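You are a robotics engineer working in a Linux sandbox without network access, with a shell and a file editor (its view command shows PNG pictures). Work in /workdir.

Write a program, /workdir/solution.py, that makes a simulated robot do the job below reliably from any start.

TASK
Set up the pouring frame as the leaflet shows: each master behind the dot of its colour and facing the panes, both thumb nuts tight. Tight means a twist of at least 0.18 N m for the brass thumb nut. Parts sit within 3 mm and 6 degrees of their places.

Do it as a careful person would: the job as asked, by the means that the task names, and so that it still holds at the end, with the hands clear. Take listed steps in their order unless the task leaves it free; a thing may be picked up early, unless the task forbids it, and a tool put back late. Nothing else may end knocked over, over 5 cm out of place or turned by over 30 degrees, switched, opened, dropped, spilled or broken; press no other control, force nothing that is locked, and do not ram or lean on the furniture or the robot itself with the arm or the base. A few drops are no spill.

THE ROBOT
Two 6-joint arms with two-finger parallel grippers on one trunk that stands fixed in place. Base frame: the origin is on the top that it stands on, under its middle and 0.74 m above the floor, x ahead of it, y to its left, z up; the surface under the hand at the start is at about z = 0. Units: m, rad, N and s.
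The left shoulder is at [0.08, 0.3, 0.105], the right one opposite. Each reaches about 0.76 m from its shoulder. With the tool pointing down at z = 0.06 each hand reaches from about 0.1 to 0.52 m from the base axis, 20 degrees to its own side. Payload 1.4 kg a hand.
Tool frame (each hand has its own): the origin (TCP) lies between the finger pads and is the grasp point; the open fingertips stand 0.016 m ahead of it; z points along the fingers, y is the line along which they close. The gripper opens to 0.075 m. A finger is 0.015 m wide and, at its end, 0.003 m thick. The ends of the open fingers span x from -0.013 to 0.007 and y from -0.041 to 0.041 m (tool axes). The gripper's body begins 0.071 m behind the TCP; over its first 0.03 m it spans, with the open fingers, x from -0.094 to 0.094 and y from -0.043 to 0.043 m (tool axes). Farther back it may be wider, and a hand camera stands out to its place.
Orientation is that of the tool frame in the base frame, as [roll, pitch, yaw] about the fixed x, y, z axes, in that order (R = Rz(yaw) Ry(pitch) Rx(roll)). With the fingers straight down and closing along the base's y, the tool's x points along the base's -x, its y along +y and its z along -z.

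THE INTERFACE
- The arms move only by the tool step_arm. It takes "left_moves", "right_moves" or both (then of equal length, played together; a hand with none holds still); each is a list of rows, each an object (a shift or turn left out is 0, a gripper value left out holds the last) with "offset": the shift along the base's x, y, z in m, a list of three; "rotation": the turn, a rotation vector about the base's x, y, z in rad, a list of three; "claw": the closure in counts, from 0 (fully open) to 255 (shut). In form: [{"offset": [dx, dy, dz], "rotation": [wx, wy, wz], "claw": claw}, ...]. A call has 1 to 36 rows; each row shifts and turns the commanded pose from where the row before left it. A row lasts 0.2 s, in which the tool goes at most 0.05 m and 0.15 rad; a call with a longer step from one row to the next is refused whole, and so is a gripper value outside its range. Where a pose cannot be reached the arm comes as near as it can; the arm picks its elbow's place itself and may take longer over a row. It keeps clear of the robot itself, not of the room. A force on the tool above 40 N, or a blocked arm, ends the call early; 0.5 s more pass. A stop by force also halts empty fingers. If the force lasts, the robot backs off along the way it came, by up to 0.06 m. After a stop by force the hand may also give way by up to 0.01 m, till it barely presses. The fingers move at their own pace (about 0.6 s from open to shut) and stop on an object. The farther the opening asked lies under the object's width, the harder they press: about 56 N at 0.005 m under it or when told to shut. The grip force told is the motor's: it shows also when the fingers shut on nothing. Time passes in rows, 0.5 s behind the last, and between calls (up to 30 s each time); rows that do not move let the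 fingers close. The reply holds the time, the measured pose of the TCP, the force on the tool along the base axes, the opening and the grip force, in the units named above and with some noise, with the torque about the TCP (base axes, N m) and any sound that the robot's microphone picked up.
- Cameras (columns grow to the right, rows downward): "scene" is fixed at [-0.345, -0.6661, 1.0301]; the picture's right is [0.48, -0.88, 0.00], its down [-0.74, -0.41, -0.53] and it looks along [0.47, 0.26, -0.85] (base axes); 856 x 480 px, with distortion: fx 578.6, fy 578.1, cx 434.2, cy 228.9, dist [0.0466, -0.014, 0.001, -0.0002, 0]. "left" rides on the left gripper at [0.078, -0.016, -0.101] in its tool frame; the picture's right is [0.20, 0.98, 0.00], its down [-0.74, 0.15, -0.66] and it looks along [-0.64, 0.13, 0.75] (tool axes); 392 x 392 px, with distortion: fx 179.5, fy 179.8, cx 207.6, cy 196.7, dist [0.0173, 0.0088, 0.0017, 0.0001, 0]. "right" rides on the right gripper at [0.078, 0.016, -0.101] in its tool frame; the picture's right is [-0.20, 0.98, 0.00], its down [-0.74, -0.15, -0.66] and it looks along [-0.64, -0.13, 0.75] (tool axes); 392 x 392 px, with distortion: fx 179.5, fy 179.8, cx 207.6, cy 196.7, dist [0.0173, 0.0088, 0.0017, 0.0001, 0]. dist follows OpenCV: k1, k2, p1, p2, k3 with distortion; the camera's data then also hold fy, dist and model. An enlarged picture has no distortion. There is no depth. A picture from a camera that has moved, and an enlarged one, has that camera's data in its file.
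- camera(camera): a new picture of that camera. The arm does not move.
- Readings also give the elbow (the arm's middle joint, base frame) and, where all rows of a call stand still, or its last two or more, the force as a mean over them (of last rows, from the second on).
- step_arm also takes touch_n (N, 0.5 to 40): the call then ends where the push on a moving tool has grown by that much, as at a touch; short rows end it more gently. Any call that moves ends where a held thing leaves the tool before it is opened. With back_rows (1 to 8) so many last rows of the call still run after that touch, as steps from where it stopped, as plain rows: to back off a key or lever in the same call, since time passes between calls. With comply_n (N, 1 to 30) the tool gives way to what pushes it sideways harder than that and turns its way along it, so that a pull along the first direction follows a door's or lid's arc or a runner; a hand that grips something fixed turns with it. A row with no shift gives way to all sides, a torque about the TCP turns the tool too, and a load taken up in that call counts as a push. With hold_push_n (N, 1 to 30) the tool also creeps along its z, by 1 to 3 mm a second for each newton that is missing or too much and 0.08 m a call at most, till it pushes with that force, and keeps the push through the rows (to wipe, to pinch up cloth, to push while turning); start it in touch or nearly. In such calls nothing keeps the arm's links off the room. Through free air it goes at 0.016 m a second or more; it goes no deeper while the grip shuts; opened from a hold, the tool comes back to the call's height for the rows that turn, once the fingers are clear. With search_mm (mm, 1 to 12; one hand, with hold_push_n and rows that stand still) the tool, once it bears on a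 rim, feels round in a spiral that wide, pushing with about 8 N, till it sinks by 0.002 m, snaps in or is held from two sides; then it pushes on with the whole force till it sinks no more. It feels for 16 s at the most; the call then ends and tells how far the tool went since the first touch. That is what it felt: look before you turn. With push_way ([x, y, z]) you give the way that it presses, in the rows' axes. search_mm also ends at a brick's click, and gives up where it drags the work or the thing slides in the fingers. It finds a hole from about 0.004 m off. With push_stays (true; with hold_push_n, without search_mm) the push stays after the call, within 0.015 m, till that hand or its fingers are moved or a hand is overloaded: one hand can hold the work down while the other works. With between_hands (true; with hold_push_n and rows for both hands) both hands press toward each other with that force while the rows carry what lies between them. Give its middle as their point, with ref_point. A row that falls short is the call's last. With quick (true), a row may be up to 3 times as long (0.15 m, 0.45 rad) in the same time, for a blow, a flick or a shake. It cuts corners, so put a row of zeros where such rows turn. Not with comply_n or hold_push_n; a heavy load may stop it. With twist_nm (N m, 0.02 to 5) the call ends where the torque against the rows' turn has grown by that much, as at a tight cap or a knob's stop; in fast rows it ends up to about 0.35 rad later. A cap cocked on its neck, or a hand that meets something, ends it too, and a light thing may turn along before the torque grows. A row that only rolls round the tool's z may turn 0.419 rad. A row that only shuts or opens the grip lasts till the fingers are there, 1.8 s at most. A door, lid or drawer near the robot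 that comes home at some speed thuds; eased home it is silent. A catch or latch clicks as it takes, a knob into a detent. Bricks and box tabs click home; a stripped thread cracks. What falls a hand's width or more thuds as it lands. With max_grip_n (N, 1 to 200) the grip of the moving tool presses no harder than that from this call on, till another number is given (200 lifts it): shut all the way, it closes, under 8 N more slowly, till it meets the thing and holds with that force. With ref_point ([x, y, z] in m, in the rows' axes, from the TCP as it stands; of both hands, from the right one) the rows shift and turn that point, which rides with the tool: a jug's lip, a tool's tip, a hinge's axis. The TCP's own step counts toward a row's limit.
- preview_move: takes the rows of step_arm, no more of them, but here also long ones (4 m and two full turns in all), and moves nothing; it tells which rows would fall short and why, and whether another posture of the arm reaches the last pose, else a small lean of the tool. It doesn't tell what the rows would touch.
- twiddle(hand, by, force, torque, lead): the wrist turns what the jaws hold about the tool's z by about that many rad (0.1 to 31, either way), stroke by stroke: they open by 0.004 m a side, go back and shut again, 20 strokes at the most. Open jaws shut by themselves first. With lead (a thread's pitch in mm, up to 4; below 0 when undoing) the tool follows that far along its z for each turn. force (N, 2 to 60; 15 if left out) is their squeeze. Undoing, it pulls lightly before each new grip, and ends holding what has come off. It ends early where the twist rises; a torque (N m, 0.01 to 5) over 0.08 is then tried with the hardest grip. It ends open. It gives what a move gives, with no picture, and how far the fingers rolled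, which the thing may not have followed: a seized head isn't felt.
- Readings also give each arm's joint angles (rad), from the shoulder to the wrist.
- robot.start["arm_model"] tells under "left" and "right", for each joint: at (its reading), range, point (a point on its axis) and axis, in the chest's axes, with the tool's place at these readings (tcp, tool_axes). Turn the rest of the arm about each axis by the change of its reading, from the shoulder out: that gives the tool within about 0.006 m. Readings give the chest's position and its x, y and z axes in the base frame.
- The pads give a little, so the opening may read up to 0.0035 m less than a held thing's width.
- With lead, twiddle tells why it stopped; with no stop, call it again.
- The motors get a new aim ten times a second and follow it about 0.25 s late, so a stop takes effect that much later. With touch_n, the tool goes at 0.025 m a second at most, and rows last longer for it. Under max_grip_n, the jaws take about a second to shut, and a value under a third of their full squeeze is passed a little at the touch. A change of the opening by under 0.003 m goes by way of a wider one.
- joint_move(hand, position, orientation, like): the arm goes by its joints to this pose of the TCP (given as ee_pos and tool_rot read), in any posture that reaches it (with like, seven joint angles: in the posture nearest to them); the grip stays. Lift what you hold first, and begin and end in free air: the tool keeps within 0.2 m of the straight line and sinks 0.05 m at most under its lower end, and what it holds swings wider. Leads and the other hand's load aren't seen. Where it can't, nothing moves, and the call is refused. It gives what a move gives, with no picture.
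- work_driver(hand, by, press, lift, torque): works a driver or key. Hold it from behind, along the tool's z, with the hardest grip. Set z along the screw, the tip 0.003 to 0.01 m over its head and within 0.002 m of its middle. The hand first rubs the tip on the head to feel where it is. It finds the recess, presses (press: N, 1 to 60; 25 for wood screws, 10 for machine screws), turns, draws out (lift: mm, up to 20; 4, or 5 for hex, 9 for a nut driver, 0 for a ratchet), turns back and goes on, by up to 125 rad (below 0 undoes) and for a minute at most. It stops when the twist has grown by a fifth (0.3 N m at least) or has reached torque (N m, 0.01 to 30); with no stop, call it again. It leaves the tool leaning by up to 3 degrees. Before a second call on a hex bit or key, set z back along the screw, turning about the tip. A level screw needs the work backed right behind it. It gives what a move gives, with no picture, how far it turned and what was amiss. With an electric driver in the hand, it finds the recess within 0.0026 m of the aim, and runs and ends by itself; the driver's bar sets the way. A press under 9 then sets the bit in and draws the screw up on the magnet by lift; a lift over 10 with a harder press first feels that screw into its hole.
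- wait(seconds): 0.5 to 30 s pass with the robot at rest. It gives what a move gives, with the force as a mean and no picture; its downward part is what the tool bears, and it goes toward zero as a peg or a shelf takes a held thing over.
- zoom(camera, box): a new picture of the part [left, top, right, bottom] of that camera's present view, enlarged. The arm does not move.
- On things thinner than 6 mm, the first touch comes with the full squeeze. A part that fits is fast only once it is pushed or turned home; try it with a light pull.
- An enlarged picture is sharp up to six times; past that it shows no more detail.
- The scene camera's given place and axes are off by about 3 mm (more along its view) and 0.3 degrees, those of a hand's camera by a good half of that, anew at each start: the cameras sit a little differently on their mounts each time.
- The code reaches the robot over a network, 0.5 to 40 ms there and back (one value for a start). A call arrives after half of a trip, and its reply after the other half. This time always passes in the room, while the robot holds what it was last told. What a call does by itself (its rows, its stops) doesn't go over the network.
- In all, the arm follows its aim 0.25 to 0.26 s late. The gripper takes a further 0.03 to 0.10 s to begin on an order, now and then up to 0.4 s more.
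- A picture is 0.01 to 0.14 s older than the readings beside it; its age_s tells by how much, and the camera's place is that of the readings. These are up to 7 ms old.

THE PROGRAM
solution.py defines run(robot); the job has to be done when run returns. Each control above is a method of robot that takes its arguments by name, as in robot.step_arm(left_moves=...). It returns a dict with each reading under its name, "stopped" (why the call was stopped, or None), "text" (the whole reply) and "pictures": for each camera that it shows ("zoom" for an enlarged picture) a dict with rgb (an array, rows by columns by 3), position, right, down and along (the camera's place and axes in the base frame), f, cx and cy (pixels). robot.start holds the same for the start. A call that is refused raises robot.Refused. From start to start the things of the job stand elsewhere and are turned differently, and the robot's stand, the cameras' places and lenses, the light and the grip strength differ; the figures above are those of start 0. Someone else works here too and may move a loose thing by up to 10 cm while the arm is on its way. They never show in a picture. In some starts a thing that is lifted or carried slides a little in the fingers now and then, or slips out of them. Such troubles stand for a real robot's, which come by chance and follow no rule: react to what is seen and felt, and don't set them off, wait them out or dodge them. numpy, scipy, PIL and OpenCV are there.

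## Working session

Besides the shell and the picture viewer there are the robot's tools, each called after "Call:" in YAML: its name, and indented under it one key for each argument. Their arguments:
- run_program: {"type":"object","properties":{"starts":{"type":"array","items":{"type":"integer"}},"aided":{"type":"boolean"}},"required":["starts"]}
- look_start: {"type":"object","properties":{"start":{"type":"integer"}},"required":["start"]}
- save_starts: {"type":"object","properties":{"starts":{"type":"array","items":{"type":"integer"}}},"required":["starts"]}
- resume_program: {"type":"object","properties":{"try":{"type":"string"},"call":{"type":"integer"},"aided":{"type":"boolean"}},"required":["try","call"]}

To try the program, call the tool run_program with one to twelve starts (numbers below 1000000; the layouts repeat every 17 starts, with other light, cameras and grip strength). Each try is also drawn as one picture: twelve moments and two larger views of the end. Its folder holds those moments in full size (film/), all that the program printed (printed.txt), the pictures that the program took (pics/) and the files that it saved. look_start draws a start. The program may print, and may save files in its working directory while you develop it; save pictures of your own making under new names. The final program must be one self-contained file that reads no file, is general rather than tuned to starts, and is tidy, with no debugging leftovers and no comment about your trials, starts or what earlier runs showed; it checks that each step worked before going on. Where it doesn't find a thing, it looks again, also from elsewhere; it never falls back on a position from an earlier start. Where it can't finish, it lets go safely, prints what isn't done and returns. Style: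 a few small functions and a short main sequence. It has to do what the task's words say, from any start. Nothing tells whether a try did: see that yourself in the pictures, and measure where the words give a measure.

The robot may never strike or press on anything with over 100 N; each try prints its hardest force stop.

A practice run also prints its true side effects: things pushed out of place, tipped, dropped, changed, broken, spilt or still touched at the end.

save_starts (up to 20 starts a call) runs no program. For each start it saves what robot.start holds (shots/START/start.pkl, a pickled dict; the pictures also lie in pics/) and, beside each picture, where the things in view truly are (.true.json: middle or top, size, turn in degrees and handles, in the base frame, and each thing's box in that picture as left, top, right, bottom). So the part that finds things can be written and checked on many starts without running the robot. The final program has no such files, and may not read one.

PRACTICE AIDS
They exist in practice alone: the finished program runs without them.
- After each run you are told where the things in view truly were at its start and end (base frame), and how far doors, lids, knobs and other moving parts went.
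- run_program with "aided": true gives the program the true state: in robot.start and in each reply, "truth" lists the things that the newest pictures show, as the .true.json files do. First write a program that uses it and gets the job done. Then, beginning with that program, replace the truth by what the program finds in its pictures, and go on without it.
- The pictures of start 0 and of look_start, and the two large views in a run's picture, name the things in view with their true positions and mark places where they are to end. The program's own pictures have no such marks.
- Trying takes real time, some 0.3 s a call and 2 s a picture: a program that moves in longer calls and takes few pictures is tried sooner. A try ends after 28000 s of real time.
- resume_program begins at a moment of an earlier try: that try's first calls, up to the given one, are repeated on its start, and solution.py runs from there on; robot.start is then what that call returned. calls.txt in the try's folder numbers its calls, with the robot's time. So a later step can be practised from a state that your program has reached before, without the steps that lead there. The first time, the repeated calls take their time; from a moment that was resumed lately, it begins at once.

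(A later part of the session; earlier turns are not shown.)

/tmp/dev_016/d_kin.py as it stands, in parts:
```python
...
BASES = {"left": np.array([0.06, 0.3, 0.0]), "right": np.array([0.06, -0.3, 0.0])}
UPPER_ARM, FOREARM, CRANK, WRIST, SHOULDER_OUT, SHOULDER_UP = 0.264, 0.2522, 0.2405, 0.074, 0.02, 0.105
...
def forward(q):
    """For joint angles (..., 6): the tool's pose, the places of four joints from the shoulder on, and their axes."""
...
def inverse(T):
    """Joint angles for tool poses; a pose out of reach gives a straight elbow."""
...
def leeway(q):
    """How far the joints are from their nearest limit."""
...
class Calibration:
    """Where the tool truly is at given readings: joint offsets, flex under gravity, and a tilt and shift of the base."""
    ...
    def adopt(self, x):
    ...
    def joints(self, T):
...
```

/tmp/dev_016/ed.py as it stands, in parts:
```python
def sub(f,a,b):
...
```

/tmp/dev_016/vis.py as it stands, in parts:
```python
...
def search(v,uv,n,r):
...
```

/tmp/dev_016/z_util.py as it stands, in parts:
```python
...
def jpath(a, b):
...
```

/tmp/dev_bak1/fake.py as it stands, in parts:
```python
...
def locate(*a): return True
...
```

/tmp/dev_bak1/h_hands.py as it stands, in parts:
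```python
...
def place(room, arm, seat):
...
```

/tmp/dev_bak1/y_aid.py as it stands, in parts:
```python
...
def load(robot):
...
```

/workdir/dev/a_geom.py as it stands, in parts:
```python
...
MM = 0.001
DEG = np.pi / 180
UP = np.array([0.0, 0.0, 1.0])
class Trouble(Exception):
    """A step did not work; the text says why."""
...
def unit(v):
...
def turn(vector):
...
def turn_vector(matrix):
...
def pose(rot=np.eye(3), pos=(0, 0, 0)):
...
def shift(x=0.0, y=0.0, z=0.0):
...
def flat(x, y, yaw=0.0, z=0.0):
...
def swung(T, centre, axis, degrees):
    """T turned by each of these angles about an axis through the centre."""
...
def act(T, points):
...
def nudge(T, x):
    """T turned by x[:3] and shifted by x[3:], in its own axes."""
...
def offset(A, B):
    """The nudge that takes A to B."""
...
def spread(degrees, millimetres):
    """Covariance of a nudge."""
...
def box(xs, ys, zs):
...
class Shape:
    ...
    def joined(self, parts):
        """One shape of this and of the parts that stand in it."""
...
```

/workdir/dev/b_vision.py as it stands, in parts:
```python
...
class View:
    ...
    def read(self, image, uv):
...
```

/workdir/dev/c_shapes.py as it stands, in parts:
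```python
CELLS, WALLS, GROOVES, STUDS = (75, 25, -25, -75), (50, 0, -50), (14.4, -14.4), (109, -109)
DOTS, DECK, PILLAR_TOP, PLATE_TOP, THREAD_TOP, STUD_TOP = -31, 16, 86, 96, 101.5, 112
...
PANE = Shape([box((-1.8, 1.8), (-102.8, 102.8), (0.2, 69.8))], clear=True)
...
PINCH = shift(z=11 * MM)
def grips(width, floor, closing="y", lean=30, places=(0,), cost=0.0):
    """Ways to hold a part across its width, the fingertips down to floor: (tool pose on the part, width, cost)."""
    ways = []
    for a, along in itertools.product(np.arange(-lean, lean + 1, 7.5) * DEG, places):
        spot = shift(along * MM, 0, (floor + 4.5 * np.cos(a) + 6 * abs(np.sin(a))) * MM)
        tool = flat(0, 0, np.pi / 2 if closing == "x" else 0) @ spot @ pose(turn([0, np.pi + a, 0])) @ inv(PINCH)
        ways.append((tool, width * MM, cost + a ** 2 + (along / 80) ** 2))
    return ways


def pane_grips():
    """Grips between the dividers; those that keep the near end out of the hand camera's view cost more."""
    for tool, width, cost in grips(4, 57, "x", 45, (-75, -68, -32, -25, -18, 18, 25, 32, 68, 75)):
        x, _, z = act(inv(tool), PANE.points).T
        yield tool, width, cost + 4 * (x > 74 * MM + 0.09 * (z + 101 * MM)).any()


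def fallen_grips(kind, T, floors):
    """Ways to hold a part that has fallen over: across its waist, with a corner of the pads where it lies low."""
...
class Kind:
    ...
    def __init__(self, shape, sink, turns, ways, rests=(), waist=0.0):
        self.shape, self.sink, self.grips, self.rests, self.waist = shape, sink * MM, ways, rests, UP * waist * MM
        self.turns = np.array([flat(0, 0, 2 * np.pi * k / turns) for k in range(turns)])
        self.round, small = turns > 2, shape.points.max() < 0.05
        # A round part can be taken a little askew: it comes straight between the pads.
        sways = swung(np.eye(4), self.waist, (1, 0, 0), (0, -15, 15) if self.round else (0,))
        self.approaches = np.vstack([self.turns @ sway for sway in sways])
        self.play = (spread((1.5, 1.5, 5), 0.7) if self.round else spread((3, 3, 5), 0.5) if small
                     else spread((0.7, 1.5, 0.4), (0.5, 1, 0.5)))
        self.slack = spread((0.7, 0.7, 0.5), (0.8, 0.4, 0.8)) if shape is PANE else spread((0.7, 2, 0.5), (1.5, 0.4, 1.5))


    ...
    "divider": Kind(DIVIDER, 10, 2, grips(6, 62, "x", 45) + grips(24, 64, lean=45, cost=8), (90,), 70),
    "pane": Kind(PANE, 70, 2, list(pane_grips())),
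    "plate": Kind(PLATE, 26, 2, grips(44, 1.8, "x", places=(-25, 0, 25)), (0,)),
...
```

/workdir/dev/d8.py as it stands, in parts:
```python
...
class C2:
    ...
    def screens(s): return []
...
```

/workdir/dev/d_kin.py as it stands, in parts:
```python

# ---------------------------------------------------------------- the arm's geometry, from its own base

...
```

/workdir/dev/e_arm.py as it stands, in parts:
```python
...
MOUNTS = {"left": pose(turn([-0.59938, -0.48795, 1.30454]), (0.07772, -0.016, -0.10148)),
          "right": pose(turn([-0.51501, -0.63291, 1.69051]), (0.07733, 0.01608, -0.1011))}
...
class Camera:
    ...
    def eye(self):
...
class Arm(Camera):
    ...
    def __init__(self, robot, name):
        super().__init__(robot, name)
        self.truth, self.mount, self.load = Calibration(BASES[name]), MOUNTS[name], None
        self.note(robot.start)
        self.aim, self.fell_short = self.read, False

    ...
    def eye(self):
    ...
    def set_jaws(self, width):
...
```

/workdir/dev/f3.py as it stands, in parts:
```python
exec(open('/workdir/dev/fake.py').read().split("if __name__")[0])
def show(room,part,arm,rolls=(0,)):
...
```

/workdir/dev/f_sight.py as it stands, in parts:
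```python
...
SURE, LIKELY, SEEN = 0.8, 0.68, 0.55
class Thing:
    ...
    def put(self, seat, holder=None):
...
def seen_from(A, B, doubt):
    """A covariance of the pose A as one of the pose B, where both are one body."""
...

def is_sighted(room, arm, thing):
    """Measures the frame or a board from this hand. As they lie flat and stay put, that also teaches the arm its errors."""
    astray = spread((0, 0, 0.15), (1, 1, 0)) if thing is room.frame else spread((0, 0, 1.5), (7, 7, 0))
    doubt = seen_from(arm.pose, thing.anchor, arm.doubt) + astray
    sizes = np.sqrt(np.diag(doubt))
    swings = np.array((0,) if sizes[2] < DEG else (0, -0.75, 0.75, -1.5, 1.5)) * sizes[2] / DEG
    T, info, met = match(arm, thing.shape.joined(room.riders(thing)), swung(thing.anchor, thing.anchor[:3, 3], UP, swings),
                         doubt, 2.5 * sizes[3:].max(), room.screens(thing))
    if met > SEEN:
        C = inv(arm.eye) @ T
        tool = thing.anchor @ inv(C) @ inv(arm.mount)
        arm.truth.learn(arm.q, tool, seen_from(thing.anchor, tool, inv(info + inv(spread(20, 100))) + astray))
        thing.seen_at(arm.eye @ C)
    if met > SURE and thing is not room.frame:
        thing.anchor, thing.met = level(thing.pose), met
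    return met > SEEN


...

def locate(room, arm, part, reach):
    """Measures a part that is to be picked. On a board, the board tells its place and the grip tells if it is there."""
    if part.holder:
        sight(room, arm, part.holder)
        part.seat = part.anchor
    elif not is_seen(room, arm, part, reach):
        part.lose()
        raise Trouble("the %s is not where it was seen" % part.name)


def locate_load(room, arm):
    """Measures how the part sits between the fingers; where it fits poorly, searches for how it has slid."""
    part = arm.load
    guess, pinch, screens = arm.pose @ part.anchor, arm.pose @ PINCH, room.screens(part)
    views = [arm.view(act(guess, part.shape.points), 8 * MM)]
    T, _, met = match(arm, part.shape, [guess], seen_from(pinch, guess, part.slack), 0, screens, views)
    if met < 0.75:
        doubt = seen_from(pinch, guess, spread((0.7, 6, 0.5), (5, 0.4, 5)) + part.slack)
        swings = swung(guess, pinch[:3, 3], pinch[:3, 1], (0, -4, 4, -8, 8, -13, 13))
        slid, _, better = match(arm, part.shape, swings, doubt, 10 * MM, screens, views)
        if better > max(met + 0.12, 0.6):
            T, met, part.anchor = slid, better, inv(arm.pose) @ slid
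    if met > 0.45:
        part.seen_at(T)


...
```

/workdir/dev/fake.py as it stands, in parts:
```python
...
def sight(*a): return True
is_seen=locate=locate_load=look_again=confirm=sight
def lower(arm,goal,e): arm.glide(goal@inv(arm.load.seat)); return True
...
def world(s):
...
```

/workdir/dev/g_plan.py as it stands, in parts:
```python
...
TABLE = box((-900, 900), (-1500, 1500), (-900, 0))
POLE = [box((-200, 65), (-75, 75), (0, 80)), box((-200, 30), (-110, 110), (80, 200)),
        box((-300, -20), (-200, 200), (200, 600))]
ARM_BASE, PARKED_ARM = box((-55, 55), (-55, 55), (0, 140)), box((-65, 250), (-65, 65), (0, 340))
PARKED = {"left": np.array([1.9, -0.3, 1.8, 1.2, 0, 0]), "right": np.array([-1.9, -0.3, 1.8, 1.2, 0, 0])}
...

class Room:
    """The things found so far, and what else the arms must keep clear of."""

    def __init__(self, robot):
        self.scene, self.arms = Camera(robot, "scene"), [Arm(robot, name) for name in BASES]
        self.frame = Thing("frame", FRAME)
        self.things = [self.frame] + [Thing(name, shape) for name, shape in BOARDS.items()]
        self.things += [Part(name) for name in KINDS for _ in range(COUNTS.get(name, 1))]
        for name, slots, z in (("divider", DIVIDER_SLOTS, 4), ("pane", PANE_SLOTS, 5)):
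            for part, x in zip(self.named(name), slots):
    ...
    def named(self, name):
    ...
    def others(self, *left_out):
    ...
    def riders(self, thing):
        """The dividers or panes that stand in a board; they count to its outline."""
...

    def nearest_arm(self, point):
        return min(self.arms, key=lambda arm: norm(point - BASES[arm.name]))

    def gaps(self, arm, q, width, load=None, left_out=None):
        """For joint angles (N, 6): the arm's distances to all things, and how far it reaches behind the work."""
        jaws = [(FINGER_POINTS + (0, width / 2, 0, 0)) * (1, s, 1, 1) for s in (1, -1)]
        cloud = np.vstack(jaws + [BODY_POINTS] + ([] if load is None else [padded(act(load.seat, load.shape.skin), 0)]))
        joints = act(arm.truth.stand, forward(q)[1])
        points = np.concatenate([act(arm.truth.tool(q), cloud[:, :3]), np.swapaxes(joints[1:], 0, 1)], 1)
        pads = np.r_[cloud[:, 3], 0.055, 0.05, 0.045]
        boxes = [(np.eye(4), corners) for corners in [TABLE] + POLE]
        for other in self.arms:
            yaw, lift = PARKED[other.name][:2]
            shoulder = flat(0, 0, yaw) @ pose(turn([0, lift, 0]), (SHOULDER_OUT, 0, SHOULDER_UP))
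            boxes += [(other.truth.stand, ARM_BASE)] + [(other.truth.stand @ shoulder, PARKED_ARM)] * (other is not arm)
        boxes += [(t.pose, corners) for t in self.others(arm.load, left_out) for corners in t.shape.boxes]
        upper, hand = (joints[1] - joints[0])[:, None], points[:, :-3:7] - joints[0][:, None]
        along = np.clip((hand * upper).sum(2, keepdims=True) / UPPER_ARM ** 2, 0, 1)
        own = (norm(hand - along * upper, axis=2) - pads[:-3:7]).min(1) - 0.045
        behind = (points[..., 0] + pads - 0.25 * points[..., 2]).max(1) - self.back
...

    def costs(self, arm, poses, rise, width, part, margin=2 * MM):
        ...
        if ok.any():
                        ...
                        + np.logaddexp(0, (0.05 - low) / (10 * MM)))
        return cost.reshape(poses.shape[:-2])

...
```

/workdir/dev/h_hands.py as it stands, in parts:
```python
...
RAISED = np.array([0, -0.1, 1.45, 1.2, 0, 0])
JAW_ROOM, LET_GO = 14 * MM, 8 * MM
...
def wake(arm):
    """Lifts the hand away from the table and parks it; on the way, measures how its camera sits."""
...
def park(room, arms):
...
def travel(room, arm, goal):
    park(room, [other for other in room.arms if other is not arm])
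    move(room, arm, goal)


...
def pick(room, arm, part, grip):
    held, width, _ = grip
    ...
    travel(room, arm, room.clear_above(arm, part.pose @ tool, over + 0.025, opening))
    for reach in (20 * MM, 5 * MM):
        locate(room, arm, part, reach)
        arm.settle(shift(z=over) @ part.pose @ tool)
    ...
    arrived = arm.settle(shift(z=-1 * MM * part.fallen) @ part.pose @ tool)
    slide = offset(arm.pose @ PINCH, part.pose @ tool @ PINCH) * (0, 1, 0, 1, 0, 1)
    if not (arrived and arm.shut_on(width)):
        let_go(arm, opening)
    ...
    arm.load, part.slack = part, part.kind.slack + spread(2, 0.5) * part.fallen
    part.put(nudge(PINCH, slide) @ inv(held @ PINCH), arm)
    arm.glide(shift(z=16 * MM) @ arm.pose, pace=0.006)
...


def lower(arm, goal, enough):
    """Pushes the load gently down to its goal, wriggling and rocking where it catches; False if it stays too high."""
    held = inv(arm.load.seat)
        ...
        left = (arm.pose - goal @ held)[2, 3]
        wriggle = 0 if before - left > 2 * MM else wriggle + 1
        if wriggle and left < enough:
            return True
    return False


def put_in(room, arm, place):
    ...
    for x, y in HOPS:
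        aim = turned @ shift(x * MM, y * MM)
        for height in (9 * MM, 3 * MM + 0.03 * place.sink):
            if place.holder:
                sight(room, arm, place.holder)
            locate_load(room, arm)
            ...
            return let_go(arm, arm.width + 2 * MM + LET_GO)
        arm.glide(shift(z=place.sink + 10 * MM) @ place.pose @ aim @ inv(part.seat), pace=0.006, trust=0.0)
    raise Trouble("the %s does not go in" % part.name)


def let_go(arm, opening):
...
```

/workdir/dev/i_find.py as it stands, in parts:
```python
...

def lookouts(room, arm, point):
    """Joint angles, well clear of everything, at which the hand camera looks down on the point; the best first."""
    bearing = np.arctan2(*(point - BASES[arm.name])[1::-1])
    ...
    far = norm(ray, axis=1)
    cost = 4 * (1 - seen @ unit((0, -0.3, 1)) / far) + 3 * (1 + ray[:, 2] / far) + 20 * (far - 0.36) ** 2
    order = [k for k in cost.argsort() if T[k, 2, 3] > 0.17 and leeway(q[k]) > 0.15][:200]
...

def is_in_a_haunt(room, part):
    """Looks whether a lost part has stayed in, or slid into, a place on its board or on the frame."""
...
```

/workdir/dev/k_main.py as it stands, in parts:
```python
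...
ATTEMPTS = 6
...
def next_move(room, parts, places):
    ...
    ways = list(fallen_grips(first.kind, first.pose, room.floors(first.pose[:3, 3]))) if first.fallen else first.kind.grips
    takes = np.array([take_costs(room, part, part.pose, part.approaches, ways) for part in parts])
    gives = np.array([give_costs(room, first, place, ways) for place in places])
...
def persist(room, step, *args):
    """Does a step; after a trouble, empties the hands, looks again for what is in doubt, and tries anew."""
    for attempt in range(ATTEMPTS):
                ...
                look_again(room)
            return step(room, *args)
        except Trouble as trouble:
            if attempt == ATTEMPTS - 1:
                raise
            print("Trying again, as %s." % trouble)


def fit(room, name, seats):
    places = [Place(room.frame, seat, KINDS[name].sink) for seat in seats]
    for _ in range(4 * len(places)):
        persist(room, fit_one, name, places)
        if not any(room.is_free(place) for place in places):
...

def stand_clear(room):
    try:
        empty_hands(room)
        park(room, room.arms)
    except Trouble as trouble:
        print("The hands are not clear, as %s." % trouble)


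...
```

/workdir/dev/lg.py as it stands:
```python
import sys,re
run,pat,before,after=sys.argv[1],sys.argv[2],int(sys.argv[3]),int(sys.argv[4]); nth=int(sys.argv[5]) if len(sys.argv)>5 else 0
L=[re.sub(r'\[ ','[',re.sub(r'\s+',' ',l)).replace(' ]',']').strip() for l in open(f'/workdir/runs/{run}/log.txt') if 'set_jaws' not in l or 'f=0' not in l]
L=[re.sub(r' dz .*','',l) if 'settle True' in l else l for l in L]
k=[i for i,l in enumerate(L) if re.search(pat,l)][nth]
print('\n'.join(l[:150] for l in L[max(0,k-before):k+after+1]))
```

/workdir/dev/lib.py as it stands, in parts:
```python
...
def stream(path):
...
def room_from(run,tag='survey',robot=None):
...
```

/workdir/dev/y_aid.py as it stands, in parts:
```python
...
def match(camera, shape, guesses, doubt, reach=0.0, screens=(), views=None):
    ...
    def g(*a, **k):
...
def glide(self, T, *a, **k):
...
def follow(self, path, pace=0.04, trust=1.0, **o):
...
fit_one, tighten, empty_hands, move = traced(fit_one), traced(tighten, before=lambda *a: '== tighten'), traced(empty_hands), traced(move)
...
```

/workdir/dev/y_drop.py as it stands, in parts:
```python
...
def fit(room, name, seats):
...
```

```bash
cd /workdir; cat dev/fake.py; cat dev/ed.py dev/build.py; python3 dev/lg.py 016_start32 'left the tool' 8 6 0
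```

```text
# offline check of planning only: perfect robot, no pictures.  args: starts (>=100: jittered variants of start%17... ) or run names
exec(open('/workdir/dev/lib.py').read())
import json,time,glob,builtins
NAMES={'sprue former':'former','band master':'gold','signet master':'silver','stone master':'copper','heart master':'teal','aluminium divider':'divider','clear pane':'pane','top plate':'plate','thumb nut':'nut'}
class Fake:
    class Refused(Exception): pass
    def __init__(s,start): s.start=start; s.r={k:v for k,v in start.items() if k!='pictures'}; s.r['stopped']=None; s.rows=0; s.hold=.026
    def step_arm(s,**k):
        for h in BASES:
            for row in k.get(h+'_moves',[]):
                s.rows+=1
                assert norm(row.get('offset',0))<=.05 and norm(row.get('rotation',0))<=.15, row
                s.r[h+'_ee_pos']=np.array(s.r[h+'_ee_pos'])+row.get('offset',0)
                s.r[h+'_tool_rot']=(Rotation.from_rotvec(row.get('rotation',[0,0,0]))*Rotation.from_euler('xyz',s.r[h+'_tool_rot'])).as_euler('xyz')
                if 'claw' in row: s.r[h+'_gripper_width']=max(.075*(1-row['claw']/255),s.hold if row['claw']==255 else 0)
        return dict(s.r)
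def sight(*a): return True
is_seen=locate=locate_load=look_again=confirm=sight
def lower(arm,goal,e): arm.glide(goal@inv(arm.load.seat)); return True
def stroke(arm,nut,tools,*a): OUT.append('%s%dx%d'%(arm.name[0].upper(),np.degrees(np.arccos(-tools[0][2,2])),len(tools))); return .1
def height_error(*a): return 0
_so=stop_overs
def stop_overs(room,part):
    OUT.append('RELAY')
    if part.home: return _so(room,part)
    r=part.shape.points.max()+.02
    spots=[p for p in GROUND[::8,::8].reshape(-1,3) if norm(p)>.06+r and all((np.abs(act(inv(t.pose),p))[:2]>t.shape.points.max(0)[:2]+r).any() for t in room.others())]
    return [Place(None,flat(*p[:2],0 if part.kind.round else yaw_of(room.frame.pose)),0.) for p in sorted(spots,key=lambda p:norm(p-MIDDLE))[:120]]
_route=Room.route; OUT=[]
def route(self,arm,goal):
    names=['table','p0','p1','p2','baseL','baseR','other']+[t.name for t in self.others(arm.load) for _ in t.shape.boxes]+['own']
    try: path,pace=_route(self,arm,goal)
    except Trouble:
        g=self.gaps(arm,np.array([arm.q,goal]),arm.width,arm.load)[0]; OUT.append('FAIL%s%s'%([names[k] for k in g.argmin(1)],g.min(1)*1e3)); raise
    g,b=self.gaps(arm,path,arm.width,arm.load); i,k=np.unravel_index(g.argmin(),g.shape)
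    if g.min()<.004: OUT.append('[%s %.0f @%d/%d]'%(names[k],g.min()*1e3,i,len(path)))
    if b.max()>.03: OUT.append('[back %.0f]'%(b.max()*1e3))
    return path,pace
Room.route=route
_pick=pick
def pick(room,arm,part,grip):
    arm.robot.hold=grip[1]; OUT.append('%s:%s%d'%(part.name[:2],arm.name[0].upper(),np.degrees(np.arccos(-grip[0][2,2])))+('!' if grip[2]>3.9 else '')); _pick(room,arm,part,grip); arm.robot.hold0=grip[1]
def world(s):
    rng=np.random.default_rng(s); jit=s>=17; s%=17
    robot=Fake(pickle.load(open(f'shots/{s}/start.pkl','rb'))); room=Room(robot); tr={}
    for p in room.things: p.put(None)
    for c in ('scene','left','right'):
        for t in json.load(open(f'shots/{s}/pics/000_{c}.true.json'))['things']: tr[(t['name'],*t['centre'])]=t
    W=flat(*rng.normal(0,.012,2)*jit,rng.normal(0,.02)*jit)
    for t in tr.values():
        if 'pouring frame'==t['name']: room.frame.put(W@truth_pose(t))
        for k,n in NAMES.items():
            if k in t['name'] and not t['tilt']: [p for p in room.named(n) if p.seat is None][0].put(W@truth_pose(t,0 if n=='divider' else 90))
    for b,ps,x in (('master board',[room.named(n)[0] for n in MASTERS],-.0242),('divider board',room.named('divider'),0),('pane board',room.named('pane'),0)):
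        ok=[p for p in ps if p.seat is not None]
        if len(ok)<len(ps): ps[2].put(ok[0].pose@inv(ok[1].pose)@ok[0].pose if len(ok)==2 and ok[0].pose[0,3]>ok[1].pose[0,3] else ok[1].pose@inv(ok[0].pose)@ok[1].pose)
        B=room.named(b)[0]; B.put(flat(*np.mean([p.pose[:2,3] for p in ps],0),yaw_of(ps[0].pose))@shift(x))
        for p in ps: p.lodge(inv(B.pose)@p.pose,B)
    if room.named('plate')[0].seat is None: room.named('plate')[0].put(room.frame.pose@shift(.12))
    for p in room.things:
        while p.seat is None:
            q=np.array([rng.uniform(.1,.45),room.frame.pose[1,3]-rng.uniform(.2,.5),0])
            if norm(q-BASES['right'])>.14 and norm(q)>.11 and all((np.abs(act(inv(t.pose),q))[:2]>t.shape.points.max(0)[:2]+.035).any() for t in room.others()): p.put(flat(*q[:2]))
        p.met=1
    room.back=max(act(t.pose,t.shape.points)[:,0].max() for t in room.others() if t.name in SLAB_TINTS)+.02; room.dots=['silver','gold','copper','teal']
    for a in room.arms:
        if jit: a.truth.adopt(rng.normal(0,.7,len(a.truth.SIZES))*np.r_[np.ones(12),.1,.1,.3,np.ones(6)])
    return robot,room
if __name__=='__main__':
  for s in sys.argv[1:]:
    if '_' in s: room=room_from(s,robot=Fake); robot=room.scene.robot
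    else: robot,room=world(int(s))
    for a in room.arms: a.follow(jpath(a.q,PARKED[a.name]))
    t0=time.time(); OUT.clear()
    def persist(room,step,*a): return step(room,*a)
    for task,step,*args in leaflet(room):
        try: (persist if task.startswith('tight') else step)(room,*args)
        except Trouble as e:
            OUT.append('XXX(%s)'%e)
            for a in room.arms:
                if a.load: a.load.lose(); a.load=None
                a.follow(jpath(a.q,PARKED[a.name]))
            if 'nut' in task: break
    print(s,*[o for i,o in enumerate(OUT) if o!=OUT[i-1] or ':' in o],'%.0fs'%(time.time()-t0),flush=True)
def sub(f,a,b):
    f='/workdir/dev/'+f+'.py'; s=open(f).read(); assert s.count(a)==1,(f,s.count(a),a); open(f,'w').write(s.replace(a,b))
import sys,glob
def src(files): return ''.join(open(f'/workdir/dev/{f}.py').read() for f in files)
ALL=[f.split('/')[-1][:-3] for f in sorted(glob.glob('/workdir/dev/[a-m]_*.py'))]
if __name__=='__main__':
    open('/workdir/solution.py','w').write(src(ALL+sys.argv[1:]))
settle True t=1275 miss [-0.31 0.08 -0.29 -0.2 0.75 0.1]
NOTE {"left joints allow a turn about the tool's z of": [1.396, -2.793]}
set_jaws 0.0 -> 43.5 f=55
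NOTE {"left joints allow a turn about the tool's z of": [1.396, -2.793]}
NOTE {"left joints allow a turn about the tool's z of": [1.396, -2.793]}
#248 left PLATE met 0.98 [0.06 0.54 -0.2 -0.1 0.84 -0.08] sd [0.07 0.08 0.11]
locate_load plate true-believed [1.22 0.76 -0.15] tilt 2 span 17/16.7 at [-196. 34. 42.]
put_in frame [0. 0. 86.]
STOP stopped in row 9 (left hand): the held thing left the tool; the commanded pose is now the measured one
NOTE {"left joints allow a turn about the tool's z of": [1.396, -2.793], 'stopped in row 9 (left hand)': 'the held thing left the tool; the commanded 
!! TROUBLE the plate slipped out of the fingers in move t 1282.1
NOTE {"left joints allow a turn about the tool's z of": [1.396, -2.793]}
!! TROUBLE the plate slipped out of the fingers in empty_hands t 1282.8
NOTE {"left joints allow a turn about the tool's z of": [1.396, -2.793]}
!! TROUBLE the plate slipped out of the fingers in empty_hands t 1283.6
```

```bash
cd /workdir/dev; cat > t1.py <<'E'
from lib import *
for run,n,side,drop in (('017_start48',91,0,.012),('017_start50',102,1,.012)):
    room=room_from(run,'survey'); arm=room.arms[side]
    r=[r for r in stream(f'runs/{run}/matches.pkl') if r['n']==n][0]
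    T=r['eye']@inv(arm.mount)
    names=['table','p0','p1','p2']+(['baseL','baseR','parked'] if side==0 else ['baseL','parked','baseR'])+[t.name for t in room.others() for _ in t.shape.boxes]+['own']
    for dz in (0,drop,2*drop):
        q=arm.truth.joints(shift(z=-dz)@T)[None]; g=room.gaps(arm,q,.03)[0][0]
        print(run,dz,q[0],'tcp',T[:3,3]*1e3,[(names[k],round(g[k]*1e3)) for k in g.argsort()[:5]])
    print((act(arm.truth.stand,forward(q)[1])[:,0]*1e3).round(), 'cam',r['eye'][:3,3]*1e3,'x',T[:3,0],'z',T[:3,2])
E
python3 t1.py; cd ..; python3 dev/lg.py 017_start50 "robot's body" 0 36 0 | grep -v NOTE | head; grep "robot's body" runs/017_start50/log.txt | sed 's/.*short by//' | uniq -c
```

```text
017_start48 0 [-1.37  0.86  0.96  1.38  0.27 -1.41] tcp [  57.41 -164.84   46.33] [('parked', 4), ('former', 8), ('p2', 10), ('p1', 22), ('former', 23)]
017_start48 0.012 [-1.37  0.86  1.    1.33  0.27 -1.41] tcp [  57.41 -164.84   46.33] [('former', 6), ('parked', 7), ('former', 11), ('table', 18), ('p2', 18)]
017_start48 0.024 [-1.37  0.87  1.04  1.29  0.27 -1.41] tcp [  57.41 -164.84   46.33] [('table', 6), ('former', 6), ('former', 10), ('parked', 11), ('p1', 21)]
[[  62.  279.  105.]
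 [ 100.   82.  276.]
 [ 150. -165.  253.]
 [ 150. -161.  179.]] cam [   8.42 -181.8   161.44] x [-0.97 -0.02  0.26] z [-0.26  0.   -0.97]
017_start50 0 [ 0.41 -0.23  2.37  1.42  0.05 -0.83] tcp [ 154.57 -297.98   69.66] [('baseR', 12), ('own', 13), ('former', 28), ('p1', 40), ('p2', 40)]
017_start50 0.012 [ 0.41 -0.21  2.41  1.36  0.05 -0.82] tcp [ 154.57 -297.98   69.66] [('own', 10), ('baseR', 11), ('former', 16), ('former', 31), ('table', 38)]
017_start50 0.024 [ 0.41 -0.19  2.44  1.31  0.05 -0.82] tcp [ 154.57 -297.98   69.66] [('former', 7), ('own', 9), ('baseR', 11), ('former', 19), ('table', 26)]
[[  76. -291.  106.]
 [  26. -311.  365.]
 [ 237. -219.  261.]
 [ 211. -231.  193.]] cam [ 156.14 -349.88  191.05] x [-0.19 -0.95  0.25] z [-0.29 -0.18 -0.94]
settle False t=723 miss [0.9 -0.5 -0.2 1.7 3.1 23.2] dz +23.3 +23.3 +23.3 +23.3 +23.3 +23.3 +23.3 +23.2 +23.2 +23.2
#103 right FORMER met 0.99 [-0.3 0. -0.2 -0. -0.1 1.3] at [149. -304. 12.]
settle False t=731 miss [1. -0.5 -0.3 1.4 3.3 23.3] dz +23.3 +23.3 +23.3 +23.3 +23.3 +23.3 +23.3 +23.3 +23.3 +23.3
settle False t=739 miss [0.3 -0.2 0. 0.9 2.8 27.1] dz +42.7 +42.7 +42.7 +42.7 +42.7 +42.7 +42.7 +27.9 +27.1 +27.1
!! TROUBLE the fingers missed the former in pick t 741.2
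#104 right FORMER met 0.96 [-0.3 -0.1 -0.5 -0. -0.5 0.5] at [149. -303. 11.]
found frame 1.00 (array([297., 166., 18.]), 0)
      4  0.012 m and 0.017 rad)"}
      3  0.011 m and 0.017 rad)"}
      3  0.012 m and 0.017 rad)"}
      1  0.011 m and 0.017 rad)"}
      5  0.012 m and 0.017 rad)"}
      1  0.011 m and 0.017 rad)"}
      2  0.012 m and 0.017 rad)"}
      1  0.011 m and 0.017 rad)"}
      1  0.014 m and 0.0 rad)"}
      2  0.012 m and 0.0 rad)"}
      1  0.013 m and 0.0 rad)"}
      2  0.012 m and 0.0 rad)"}
      1  0.013 m and 0.0 rad)"}
      1  0.014 m and 0.0 rad)"}
      2  0.013 m and 0.0 rad)"}
```

```bash
cd /workdir; cat > dev/x_body.py <<'E'

def run(robot):
    room=Room(robot); rng=np.random.default_rng(1); out=[]
    for arm in room.arms: wake(arm)
    for arm in room.arms:
        home=RAISED+np.array([0.7*(1 if arm.name=='right' else -1),0,0,0,0,0])
        arm.follow(np.linspace(arm.q,home,40)[1:]); arm.set_jaws(.03); n=0
        while n<170:
            p=np.array([rng.uniform(0,.25),rng.uniform(-.45,.45),.012]); a=rng.uniform(-45,45)*DEG
            T=flat(*p[:2],rng.uniform(-np.pi,np.pi),p[2])@pose(turn([0,np.pi+a,0]))
            hs=np.r_[.15,.12,.1,.08,.06,.04,.02,0]
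            q=inverse(shift(z=hs)@shift(*-BASES[arm.name])@T)
            if leeway(q).min()<.05: continue
            g=room.gaps(arm,q,.03)[0][:,1:].min(1)
            if not(g[0]>.02 and -.015<g.min()<.028): continue
            path=np.vstack([np.linspace(arm.q,q[0],9)[1:],q[1:]])
            P=[arm.read,*forward(path)[0]]
            rows=[{"offset": (B - A)[:3, 3].tolist(), "rotation": turn_vector(B[:3, :3] @ A[:3, :3].T).tolist()} for A,B in zip(P,P[1:])]
            try: r=robot.preview_move(**{arm.name+'_moves':rows})
            except robot.Refused as e: print(e); continue
            out.append((arm.name,path,r['text'])); n+=1
        arm.follow(np.linspace(arm.q,PARKED[arm.name],40)[1:])
    pickle.dump(out,open('body.pkl','wb')); print(out[0][2][:500])
E
python3 dev/build.py z_util x_body
```

```text
(no output)
```

Call:
run_program:
  starts: [0]

```text
start 0: the program ran to its end; ended at 86 s after 356 calls; force stops 0; side effects: none; picture: runs/018_start0/film.png
truly, at the start (base frame, m): pouring frame middle [0.26, -0.265, 0.056], turned -87.0 degrees; brass sprue former middle [0.051, -0.441, 0.011], turned -60.0 degrees; silver signet master middle [0.263, -0.589, 0.026], turned -86.0 degrees; brass sprue former middle [0.106, -0.666, 0.011], turned 41.0 degrees; gold band master middle [0.257, -0.501, 0.025], turned -86.0 degrees; brass sprue former middle [0.422, -0.74, 0.011], turned -14.0 degrees; copper stone master middle [0.267, -0.633, 0.029], turned -86.0 degrees; brass sprue former middle [0.048, -0.511, 0.011], turned -15.0 degrees; teal heart master middle [0.26, -0.545, 0.025], turned -86.0 degrees; aluminium divider middle [0.273, -0.068, 0.044], turned 6.0 degrees; aluminium divider middle [0.328,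 -0.062, 0.044], turned 6.0 degrees; aluminium divider middle [0.382, -0.056, 0.044], turned 6.0 degrees; clear pane middle [0.355, -0.584, 0.04], turned -90.0 degrees; clear pane middle [0.397, -0.585, 0.04], turned -90.0 degrees; blue top plate middle [0.378, -0.325, 0.005], turned -98.0 degrees; brass thumb nut middle [0.216, -0.706, 0.008], turned -89.0 degrees
truly, at the end (base frame, m): pouring frame middle [0.26, -0.265, 0.056], turned -87.0 degrees; silver signet master middle [0.263, -0.589, 0.026], turned -86.0 degrees; brass sprue former middle [0.106, -0.666, 0.011], turned 41.0 degrees; gold band master middle [0.257, -0.501, 0.025], turned -86.0 degrees; brass sprue former middle [0.422, -0.74, 0.011], turned -14.0 degrees; copper stone master middle [0.267, -0.633, 0.029], turned -86.0 degrees; teal heart master middle [0.26, -0.545, 0.025], turned -86.0 degrees; clear pane middle [0.355, -0.584, 0.04], turned -90.0 degrees; clear pane middle [0.397, -0.585, 0.04], turned -90.0 degrees; blue top plate middle [0.378, -0.325, 0.005], turned -98.0 degrees; brass thumb nut middle [0.216, -0.706, 0.008], turned -89.0 degrees; brass thumb nut middle [0.265, -0.721, 0.008], turned -31.0 degrees; green signet pattern middle [0.212, 0.445, 0.026], turned 0.0 degrees; green signet pattern middle [0.212, 0.405, 0.026], turned 0.0 degrees; master board middle [0.238, -0.569, 0.007], turned -86.0 degrees; pattern board middle [0.232, 0.485, 0.007], turned -90.0 degrees
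every row is in reach
```

```bash
cd /workdir; ls runs/018_start0; python3 - <<'E'
import pickle,collections,re
o=pickle.load(open('runs/018_start0/body.pkl','rb'))
print(len(o)); print(collections.Counter(re.sub(r'[\d.]+','N',t)[:130] for _,_,t in o).most_common(8))
print([t for _,_,t in o if 'body' in t][:2])
E
```

```text
body.pkl
calls.txt
film
film.png
log.txt
pics
printed.txt
solution.py
340
[('every row is in reach', 324), ("left hand would fall short: row N, N (row N: the arm would meet the robot's body; short by N m and N rad; no clear posture reaches", 6), ("left hand would fall short: row N (row N: the arm would meet the robot's body; short by N m and N rad; no clear posture reaches th", 4), ("right hand would fall short: row N, N (row N: the arm would meet the robot's body; short by N m and N rad; no clear posture reache", 2), ("right hand would fall short: row N, N, N, N, N (row N: the arm would meet the robot's body; short by N m and N rad; another postur", 1), ("right hand would fall short: row N, N, N (row N: the arm would meet the robot's body; short by N m and N rad; another posture of t", 1), ("right hand would fall short: row N (row N: the arm would meet the robot's body; short by N m and N rad; no clear posture reaches t", 1), ("right hand would fall short: row N, N, N (row N: the arm would meet the robot's body; short by N m and N rad; no clear posture rea", 1)]
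["left hand would fall short: row 15 (row 15: the arm would meet the robot's body; short by 0.02 m and 0.0 rad; no clear posture reaches the last pose from here; it does with the tool turned by [0.087, 0.227, -0.087] rad about the base axes)", "left hand would fall short: row 14, 15 (row 14: the arm would meet the robot's body; short by 0.005 m and 0.0 rad; no clear posture reaches the last pose from here; it does with the tool turned by [-0.105, 0.227, -0.07] rad about the base axes)"]
```

```bash
cd /workdir/dev; cat > t2.py <<'E'
from lib import *
import re
o=pickle.load(open('runs/018_start0/body.pkl','rb'))
room=Room(type('R',(),dict(start=pickle.load(open('shots/0/start.pkl','rb')))))
for t in room.things: t.put(None)
for a in room.arms: a.truth.adopt(-a.truth.USUAL/a.truth.SIZES)
ok={}; 
for name,path,text in o:
    side=int(name=='right'); arm=room.arms[side]
    names=['table','p0','p1','p2']+(['own base','base','parked'] if side==0 else ['base','parked','own base'])+['own']
    g=room.gaps(arm,path[7:],.03)[0]; m=re.search(r'fall short: row (\d+)',text)
    k=int(m.group(1))-8 if m else len(g)
    if m and 'body' in text and k>=0:
        s=float(re.search(r'short by ([\d.]+)',text).group(1))
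        print(name,k,'short %.0f'%(s*1e3),[(names[j+1],round(g[k,j+1]*1e3)) for j in g[k,1:].argsort()[:3]],(forward(path[7+k])[0][:3,3]*1e3).round())
    elif m: print('?',text[:120])
    if k>0:
        for j in range(1,g.shape[1]): ok.setdefault(names[j],[]).append(g[:k,j].min()*1e3)
for n,v in ok.items(): print(n,np.sort(v)[:14].round())
E
python3 t2.py
```

```text
left 7 short 20 [('own base', -5), ('own', 11), ('p1', 15)] [  57. -122.   12.]
left 6 short 5 [('own base', -6), ('own', 0), ('p1', 40)] [131. -71.  32.]
left 6 short 7 [('own base', 4), ('p0', 40), ('p1', 40)] [ 154. -184.   32.]
left 7 short 18 [('own base', 11), ('p1', 22), ('p0', 23)] [  94. -196.   12.]
left 6 short 5 [('own base', -10), ('own', 1), ('p1', 40)] [ 138. -126.   32.]
left 6 short 11 [('own base', -7), ('own', 10), ('p1', 40)] [-22. 139.  32.]
left 6 short 13 [('own base', -5), ('own', 6), ('p1', 40)] [147. -74.  32.]
left 7 short 18 [('own base', -11), ('own', 20), ('p1', 40)] [172. -38.  12.]
left 7 short 18 [('own base', -3), ('own', 11), ('p1', 40)] [ 137. -116.   12.]
left 6 short 10 [('own base', -11), ('own', 5), ('p1', 37)] [ 28. 137.  32.]
right 6 short 6 [('own base', -8), ('own', 13), ('p0', 40)] [128.  76.  32.]
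right 3 short 19 [('own base', -13), ('own', 8), ('p1', 21)] [ 47. 171.  92.]
right 5 short 5 [('p0', -13), ('p1', 9), ('p2', 40)] [ 14. 309.  52.]
right 6 short 12 [('p1', 16), ('own', 20), ('own base', 24)] [128. 135.  32.]
right 7 short 19 [('own base', 3), ('own', 16), ('p0', 40)] [ -14. -147.   12.]
right 5 short 7 [('own base', -11), ('own', -2), ('p0', 40)] [151.  63.  52.]
p0 [-13. -13. -12. -11. -11. -10.  -9.  -9.  -9.  -9.  -9.  -8.  -7.  -7.]
p1 [-13. -11.  -9.  -9.  -9.  -6.  -5.  -4.  -4.  -3.  -3.  -2.   2.   2.]
p2 [18. 19. 22. 23. 24. 24. 25. 26. 26. 26. 27. 28. 29. 29.]
own base [-14. -12. -11. -11. -10. -10.  -9.  -8.  -8.  -7.  -7.  -7.  -7.  -6.]
base [40. 40. 40. 40. 40. 40. 40. 40. 40. 40. 40. 40. 40. 40.]
parked [20. 22. 23. 23. 24. 25. 26. 27. 27. 35. 37. 38. 38. 38.]
own [-6. -4. -1. -0. -0.  1.  1.  4.  4.  4.  5.  6.  6.  7.]
```

```bash
cd /workdir/dev; cp -r /workdir/dev /tmp/dev_017 2>/dev/null; cat > e1.py <<'E'
from ed import sub
sub('e_arm','self.truth, self.mount, self.load = Calibration(BASES[name]), MOUNTS[name], None','self.truth, self.mount, self.load, self.mishaps = Calibration(BASES[name]), MOUNTS[name], None, []')
sub('g_plan','ARM_BASE, PARKED_ARM = box((-55, 55), (-55, 55), (0, 140)), box((-65, 250), (-65, 65), (0, 340))',
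 'ARM_BASE, LINK = box((-55, 55), (-55, 55), (0, 140)), box((-75, 75), (-75, 75), (-20, 320))\nHAND = box((-100, 100), (-50, 50), (-220, 16))')
sub('g_plan','''class Room:
''','''def arm_boxes(arm):
    """An arm's links and hand as boxes: it stays where it is while it holds something, and else it is parked."""
    q = arm.q if arm.load else PARKED[arm.name]
    links = [pose(turn(UP * q[0]) @ turn([0, pitch, 0]), place) for pitch, place in zip((q[1], q[1] + q[2] - CRANK), forward(q)[1])]
    return [(arm.truth.stand @ T, LINK) for T in links] + [(arm.truth.tool(q), HAND)]


class Room:
''')
sub('g_plan','''    def nearest_arm(self, point):''','''    def other_arm(self, arm):
        return self.arms[1 - self.arms.index(arm)]

    def nearest_arm(self, point):''')
sub('g_plan','''        boxes = [(np.eye(4), corners) for corners in [TABLE] + POLE]
        for other in self.arms:
            yaw, lift = PARKED[other.name][:2]
            shoulder = flat(0, 0, yaw) @ pose(turn([0, lift, 0]), (SHOULDER_OUT, 0, SHOULDER_UP))
            boxes += [(other.truth.stand, ARM_BASE)] + [(other.truth.stand @ shoulder, PARKED_ARM)] * (other is not arm)
''','''        boxes = [(np.eye(4), corners) for corners in [TABLE] + POLE] + [(a.truth.stand, ARM_BASE) for a in self.arms]
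        boxes += arm_boxes(self.other_arm(arm))
''')
sub('g_plan','''        return cost.reshape(poses.shape[:-2])''','''        for mishap in arm.mishaps:
            cost += 8 * np.exp(-norm((q - mishap) * (3, 3, 3, 2, 2, 0.7), axis=1) ** 2)
        return cost.reshape(poses.shape[:-2])''')
sub('h_hands','''    park(room, [other for other in room.arms if other is not arm])
''','''    park(room, [room.other_arm(arm)])
''')
sub('k_main','''            return step(room, *args)
        except Trouble as trouble:
            if attempt == ATTEMPTS - 1:
                raise
            print("Trying again, as %s." % trouble)
''','''            step(room, *args)
            break
        except Trouble as trouble:
            if attempt == ATTEMPTS - 1:
                raise
            print("Trying again, as %s." % trouble)
            for arm in room.arms:
                arm.mishaps.append(arm.q)
    for arm in room.arms:
        arm.mishaps.clear()
''')
sub('k_main','looks again for what is in doubt, and tries anew."""','looks again for what is in doubt, and tries in another posture."""')
sub('k_main','''def stand_clear(room):
    try:
        empty_hands(room)
        park(room, room.arms)
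    except Trouble as trouble:
        print("The hands are not clear, as %s." % trouble)
''','''def set_down(room):
    """Lowers what a hand still holds until it rests, lets it go, and parks the arms."""
    for arm in room.arms:
        if arm.load:
            lower(arm, shift(z=-act(arm.load.pose, arm.load.shape.points)[:, 2].min()) @ arm.load.pose, 5 * MM)
            let_go(arm, arm.width + JAW_ROOM)
    park(room, room.arms)


def stand_clear(room):
    for step in (empty_hands, set_down):
        try:
            step(room)
        except Trouble as trouble:
            print("The hands could not be cleared as planned, as %s." % trouble)
''')
sub('k_main','''    takes = np.array([take_costs''','''    if not ways:
        raise Trouble("the %s lies too flat to be picked up" % first.name)
    takes = np.array([take_costs''')
# lower
sub('h_hands','''        wriggle = 0 if before - left > 2 * MM else wriggle + 1
        if wriggle and left < enough:
            return True
    return False''','''        if left < enough and before - left < 2 * MM:
            return norm((arm.load.pose - goal)[:2, 3]) < 4 * MM
        wriggle = 0 if before - left > 5 * MM or left < 1.5 * MM else wriggle + 1
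    return False''')
sub('h_hands','False if it stays too high."""','False if it does not get there."""')
sub('h_hands','''        aim = turned @ shift(x * MM, y * MM)
''','''        aim = turned @ shift(x * MM, y * MM)
        if part.shape is PANE:
            watch_load(room, arm, place.holder)
''')
sub('h_hands','''        arm.glide(shift(z=place.sink + 10 * MM) @ place.pose @ aim''','''        arm.glide(shift(z=1.15 * place.sink + 10 * MM) @ place.pose @ aim''')
# sighting
sub('f_sight','''def is_sighted(room, arm, thing):
    """Measures the frame or a board from this hand. As they lie flat and stay put, that also teaches the arm its errors."""
    astray = spread((0, 0, 0.15), (1, 1, 0)) if thing is room.frame else spread((0, 0, 1.5), (7, 7, 0))
    doubt = seen_from(arm.pose, thing.anchor, arm.doubt) + astray
    sizes = np.sqrt(np.diag(doubt))
    swings = np.array((0,) if sizes[2] < DEG else (0, -0.75, 0.75, -1.5, 1.5)) * sizes[2] / DEG
    T, info, met = match(arm, thing.shape.joined(room.riders(thing)), swung(thing.anchor, thing.anchor[:3, 3], UP, swings),
                         doubt, 2.5 * sizes[3:].max(), room.screens(thing))
''','''def is_sighted(room, arm, thing, again=False):
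    """Measures the frame or a board from this hand. As they lie flat and stay put, that also teaches the arm its errors."""
    astray = spread((0, 0, 0.15), (1, 1, 0)) if thing is room.frame else spread((0, 0, 1.5), (7, 7, 0))
    guess, doubt = thing.anchor, seen_from(arm.pose, thing.anchor, arm.doubt) + astray
    if again:
        guess, doubt = thing.pose, seen_from(arm.pose, thing.pose, spread(0.25, 1.2))
    sizes = np.sqrt(np.diag(doubt))
    swings = np.array((0,) if sizes[2] < DEG else (0, -0.75, 0.75, -1.5, 1.5)) * sizes[2] / DEG
    T, info, met = match(arm, thing.shape.joined(room.riders(thing)), swung(guess, guess[:3, 3], UP, swings),
                         doubt, 2.5 * sizes[3:].max(), room.screens(thing))
''')
sub('f_sight','''def locate(room, arm, part, reach):
    """Measures a part that is to be picked. On a board, the board tells its place and the grip tells if it is there."""
    if part.holder:
        sight(room, arm, part.holder)
        part.seat = part.anchor
    elif not is_seen(room, arm, part, reach):''','''def locate(room, arm, part, again):
    """Measures a part that is to be picked. On a board, the board tells its place and the grip tells if it is there."""
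    if part.holder:
        if not (again and is_sighted(room, arm, part.holder, again)):
            sight(room, arm, part.holder)
        part.seat = part.anchor
    elif not is_seen(room, arm, part, (5 if again else 20) * MM):''')
sub('h_hands','''    for reach in (20 * MM, 5 * MM):
        locate(room, arm, part, reach)''','''    for again in (False, True):
        locate(room, arm, part, again)''')
sub('f_sight','''    if met < 0.75:
        doubt''','''    if 0 < met < 0.75 and part.shape is not PANE:
        doubt''')
sub('f_sight','better > max(met + 0.12, 0.6)','better > max(met + 0.12, SURE)')
sub('f_sight','''def height_error(''','''def in_plane(pinch, A, B):
    """The slide between the pads that comes nearest to taking a part from the pose A to the pose B."""
    return nudge(PINCH, offset(pinch, B @ inv(A) @ pinch) * (0, 1, 0, 1, 0, 1)) @ inv(PINCH)


def height_error(''')
sub('c_shapes','spread((0.7, 0.7, 0.5), (0.8, 0.4, 0.8)) if shape is PANE','spread((0.7, 0.15, 0.5), (0.2, 0.4, 0.2)) if shape is PANE')
sub('c_shapes','''def pane_grips():
    """Grips between the dividers; those that keep the near end out of the hand camera's view cost more."""
    for tool, width, cost in grips(4, 57, "x", 45, (-75, -68, -32, -25, -18, 18, 25, 32, 68, 75)):
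        x, _, z = act(inv(tool), PANE.points).T
        yield tool, width, cost + 4 * (x > 74 * MM + 0.09 * (z + 101 * MM)).any()


''','')
sub('c_shapes','list(pane_grips())','grips(4, 57, "x", 45, (-75, -68, -32, -25, -18, 18, 25, 32, 68, 75))')
sub('c_shapes','cost + a ** 2 + (along / 80) ** 2','cost + a ** 2 + (along / 50) ** 2')
sub('i_find','''def lookouts(room, arm, point):
    """Joint angles, well clear of everything, at which the hand camera looks down on the point; the best first."""''','''def lookouts(room, arm, point, ways=(-UP,)):
    """Joint angles, well clear of everything, at which the hand camera looks at the point in one of the ways; the best first."""''')
sub('i_find','3 * (1 + ray[:, 2] / far)','3 * (1 - np.inner(ray, ways).max(1) / far)')
sub('i_find','''def is_in_a_haunt(''','''def watch_load(room, arm, thing):
    """Measures with the other hand how a pane held over the thing has slid: the holding hand sees it only edge-on."""
    sight(room, arm, thing)
    part, other, hand = arm.load, room.other_arm(arm), inv(thing.pose) @ arm.pose
    ways = [unit(side * part.pose[:3, 0] - 0.5 * UP) for side in (1, -1)]
    for q in lookouts(room, other, act(part.pose, PANE.middle) - 0.04 * UP, ways)[:24:8]:
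        move(room, other, q)
        if is_sighted(room, other, thing):
            pinch, guess = thing.pose @ hand @ PINCH, thing.pose @ hand @ part.anchor
            doubt = seen_from(pinch, guess, spread((0.7, 4, 0.4), (4, 0.8, 4)))
            swings = swung(guess, pinch[:3, 3], pinch[:3, 1], sorted(range(-12, 13, 2), key=abs))
            T, _, met = match(other, PANE, swings, doubt, 12 * MM, room.screens(part) + arm.screens())
            if met > LIKELY:
                part.put(in_plane(pinch, guess, T) @ part.anchor, arm)
                break
    park(room, [other])


def is_in_a_haunt(''')
sub('h_hands','''    slide = offset(arm.pose @ PINCH, part.pose @ tool @ PINCH) * (0, 1, 0, 1, 0, 1)
''','''    slide = in_plane(arm.pose @ PINCH, arm.pose @ inv(tool), part.pose)
''')
sub('h_hands','part.put(nudge(PINCH, slide) @ inv(held @ PINCH), arm)','part.put(slide @ inv(held), arm)')
E
python3 e1.py; python3 lint.py; cat > t3.py <<'E'
exec(open('/workdir/dev/fake.py').read().split("if __name__")[0])
def watch_load(room,arm,thing):
    part,other=arm.load,room.other_arm(arm); p=act(part.pose,PANE.middle)-.04*UP
    qs=lookouts(room,other,p,[unit(side * part.pose[:3, 0] - 0.5 * UP) for side in (1, -1)]); s=''
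    for q in qs[:24:8]:
        E=other.truth.tool(q)@other.mount; r=p-E[:3,3]; d=part.pose[:3,:3].T@unit(r)
        s+=' (az%.0f el%.0f d%.0f c%.0f)'%(np.degrees(np.arctan2(abs(d[1]),abs(d[0]))),-np.degrees(np.arcsin(d[2])),norm(r)*100,np.degrees(np.arccos(unit(r)@E[:3,2])))
    OUT.append('n%d y%.0f%s'%(len(qs),(part.seat[:3,:3].T@-part.seat[:3,3])[1]*1e3,s))
    if len(qs): move(room,other,qs[0])
    park(room,[other])
for s in map(int,sys.argv[1:]):
    robot,room=world(s); OUT.clear()
    for a in room.arms: a.follow(jpath(a.q,PARKED[a.name]))
    for p,y in zip(room.named('divider'),WALLS): p.put(flat(0,y*MM,np.pi/2,6*MM),room.frame)
    def persist(room,step,*a): return step(room,*a)
    try: fit(room,'pane',[shift(x * MM, 0, DECK * MM) for x in GROOVES])
    except Trouble as e: OUT.append('XXX %s'%e)
    print(s,(room.frame.pose[:2,3]*1e3).round(),*OUT,flush=True)
E
(python3 t3.py 0 1 2 3 4 5 6 7 8 > /tmp/a.txt 2>&1 &); python3 t3.py 9 10 11 12 13 14 15 16 > /tmp/b.txt 2>&1; sleep 15; cat /tmp/a.txt /tmp/b.txt
```

```text
unused dm
unused jpath
unused os
unused overlay
unused time
unused truth_pose
1661 lines; longest 140
0 [ 260. -265.] pa:R15 n21 y22 (az50 el28 d37 c17) (az63 el41 d39 c9) (az60 el46 d33 c41) pa:R29 n13 y69 (az54 el39 d42 c29) (az67 el36 d43 c26)
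1 [319.  85.] pa:R22 n26 y-29 (az10 el49 d36 c22) (az27 el32 d33 c37) (az13 el37 d33 c14) pa:R22 n55 y-29 (az3 el32 d33 c22) (az7 el36 d34 c8) (az18 el41 d32 c30)
Traceback (most recent call last):
  File "/workdir/dev/t3.py", line 12, in <module>
    robot,room=world(s); OUT.clear()
               ~~~~~^^^
  File "<string>", line 57, in world
  File "<string>", line 685, in pose
ValueError: matmul: Input operand 1 does not have enough dimensions (has 0, gufunc core with signature (n?,k),(k,m?)->(n?,m?) requires 1)
9 [354. -17.] pa:R22 n38 y21 (az19 el36 d35 c17) (az39 el29 d37 c18) (az42 el31 d39 c24) pa:R29 n78 y-31 (az3 el29 d35 c8) (az2 el29 d36 c23) (az26 el27 d34 c30)
10 [360. 189.] pa:L22 n64 y-29 (az20 el34 d33 c29) (az27 el41 d34 c23) (az29 el39 d42 c25) pa:L29 n84 y-31 (az19 el33 d34 c29) (az36 el23 d39 c18) (az24 el41 d44 c31)
11 [346. 172.] pa:L29 n78 y-31 (az12 el31 d31 c27) (az30 el22 d36 c16) (az20 el39 d33 c24) pa:R37 n42 y-32 (az7 el36 d30 c19) (az5 el32 d28 c36) (az24 el39 d30 c38)
12 [360. 134.] pa:R37 n68 y-32 (az1 el31 d32 c24) (az1 el24 d29 c30) (az18 el35 d29 c26) pa:R37 n98 y-32 (az5 el34 d33 c13) (az10 el31 d35 c21) (az8 el34 d37 c31)
Traceback (most recent call last):
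  File "/workdir/dev/t3.py", line 12, in <module>
    robot,room=world(s); OUT.clear()
               ~~~~~^^^
  File "<string>", line 57, in world
  File "<string>", line 685, in pose
ValueError: matmul: Input operand 1 does not have enough dimensions (has 0, gufunc core with signature (n?,k),(k,m?)->(n?,m?) requires 1)
```

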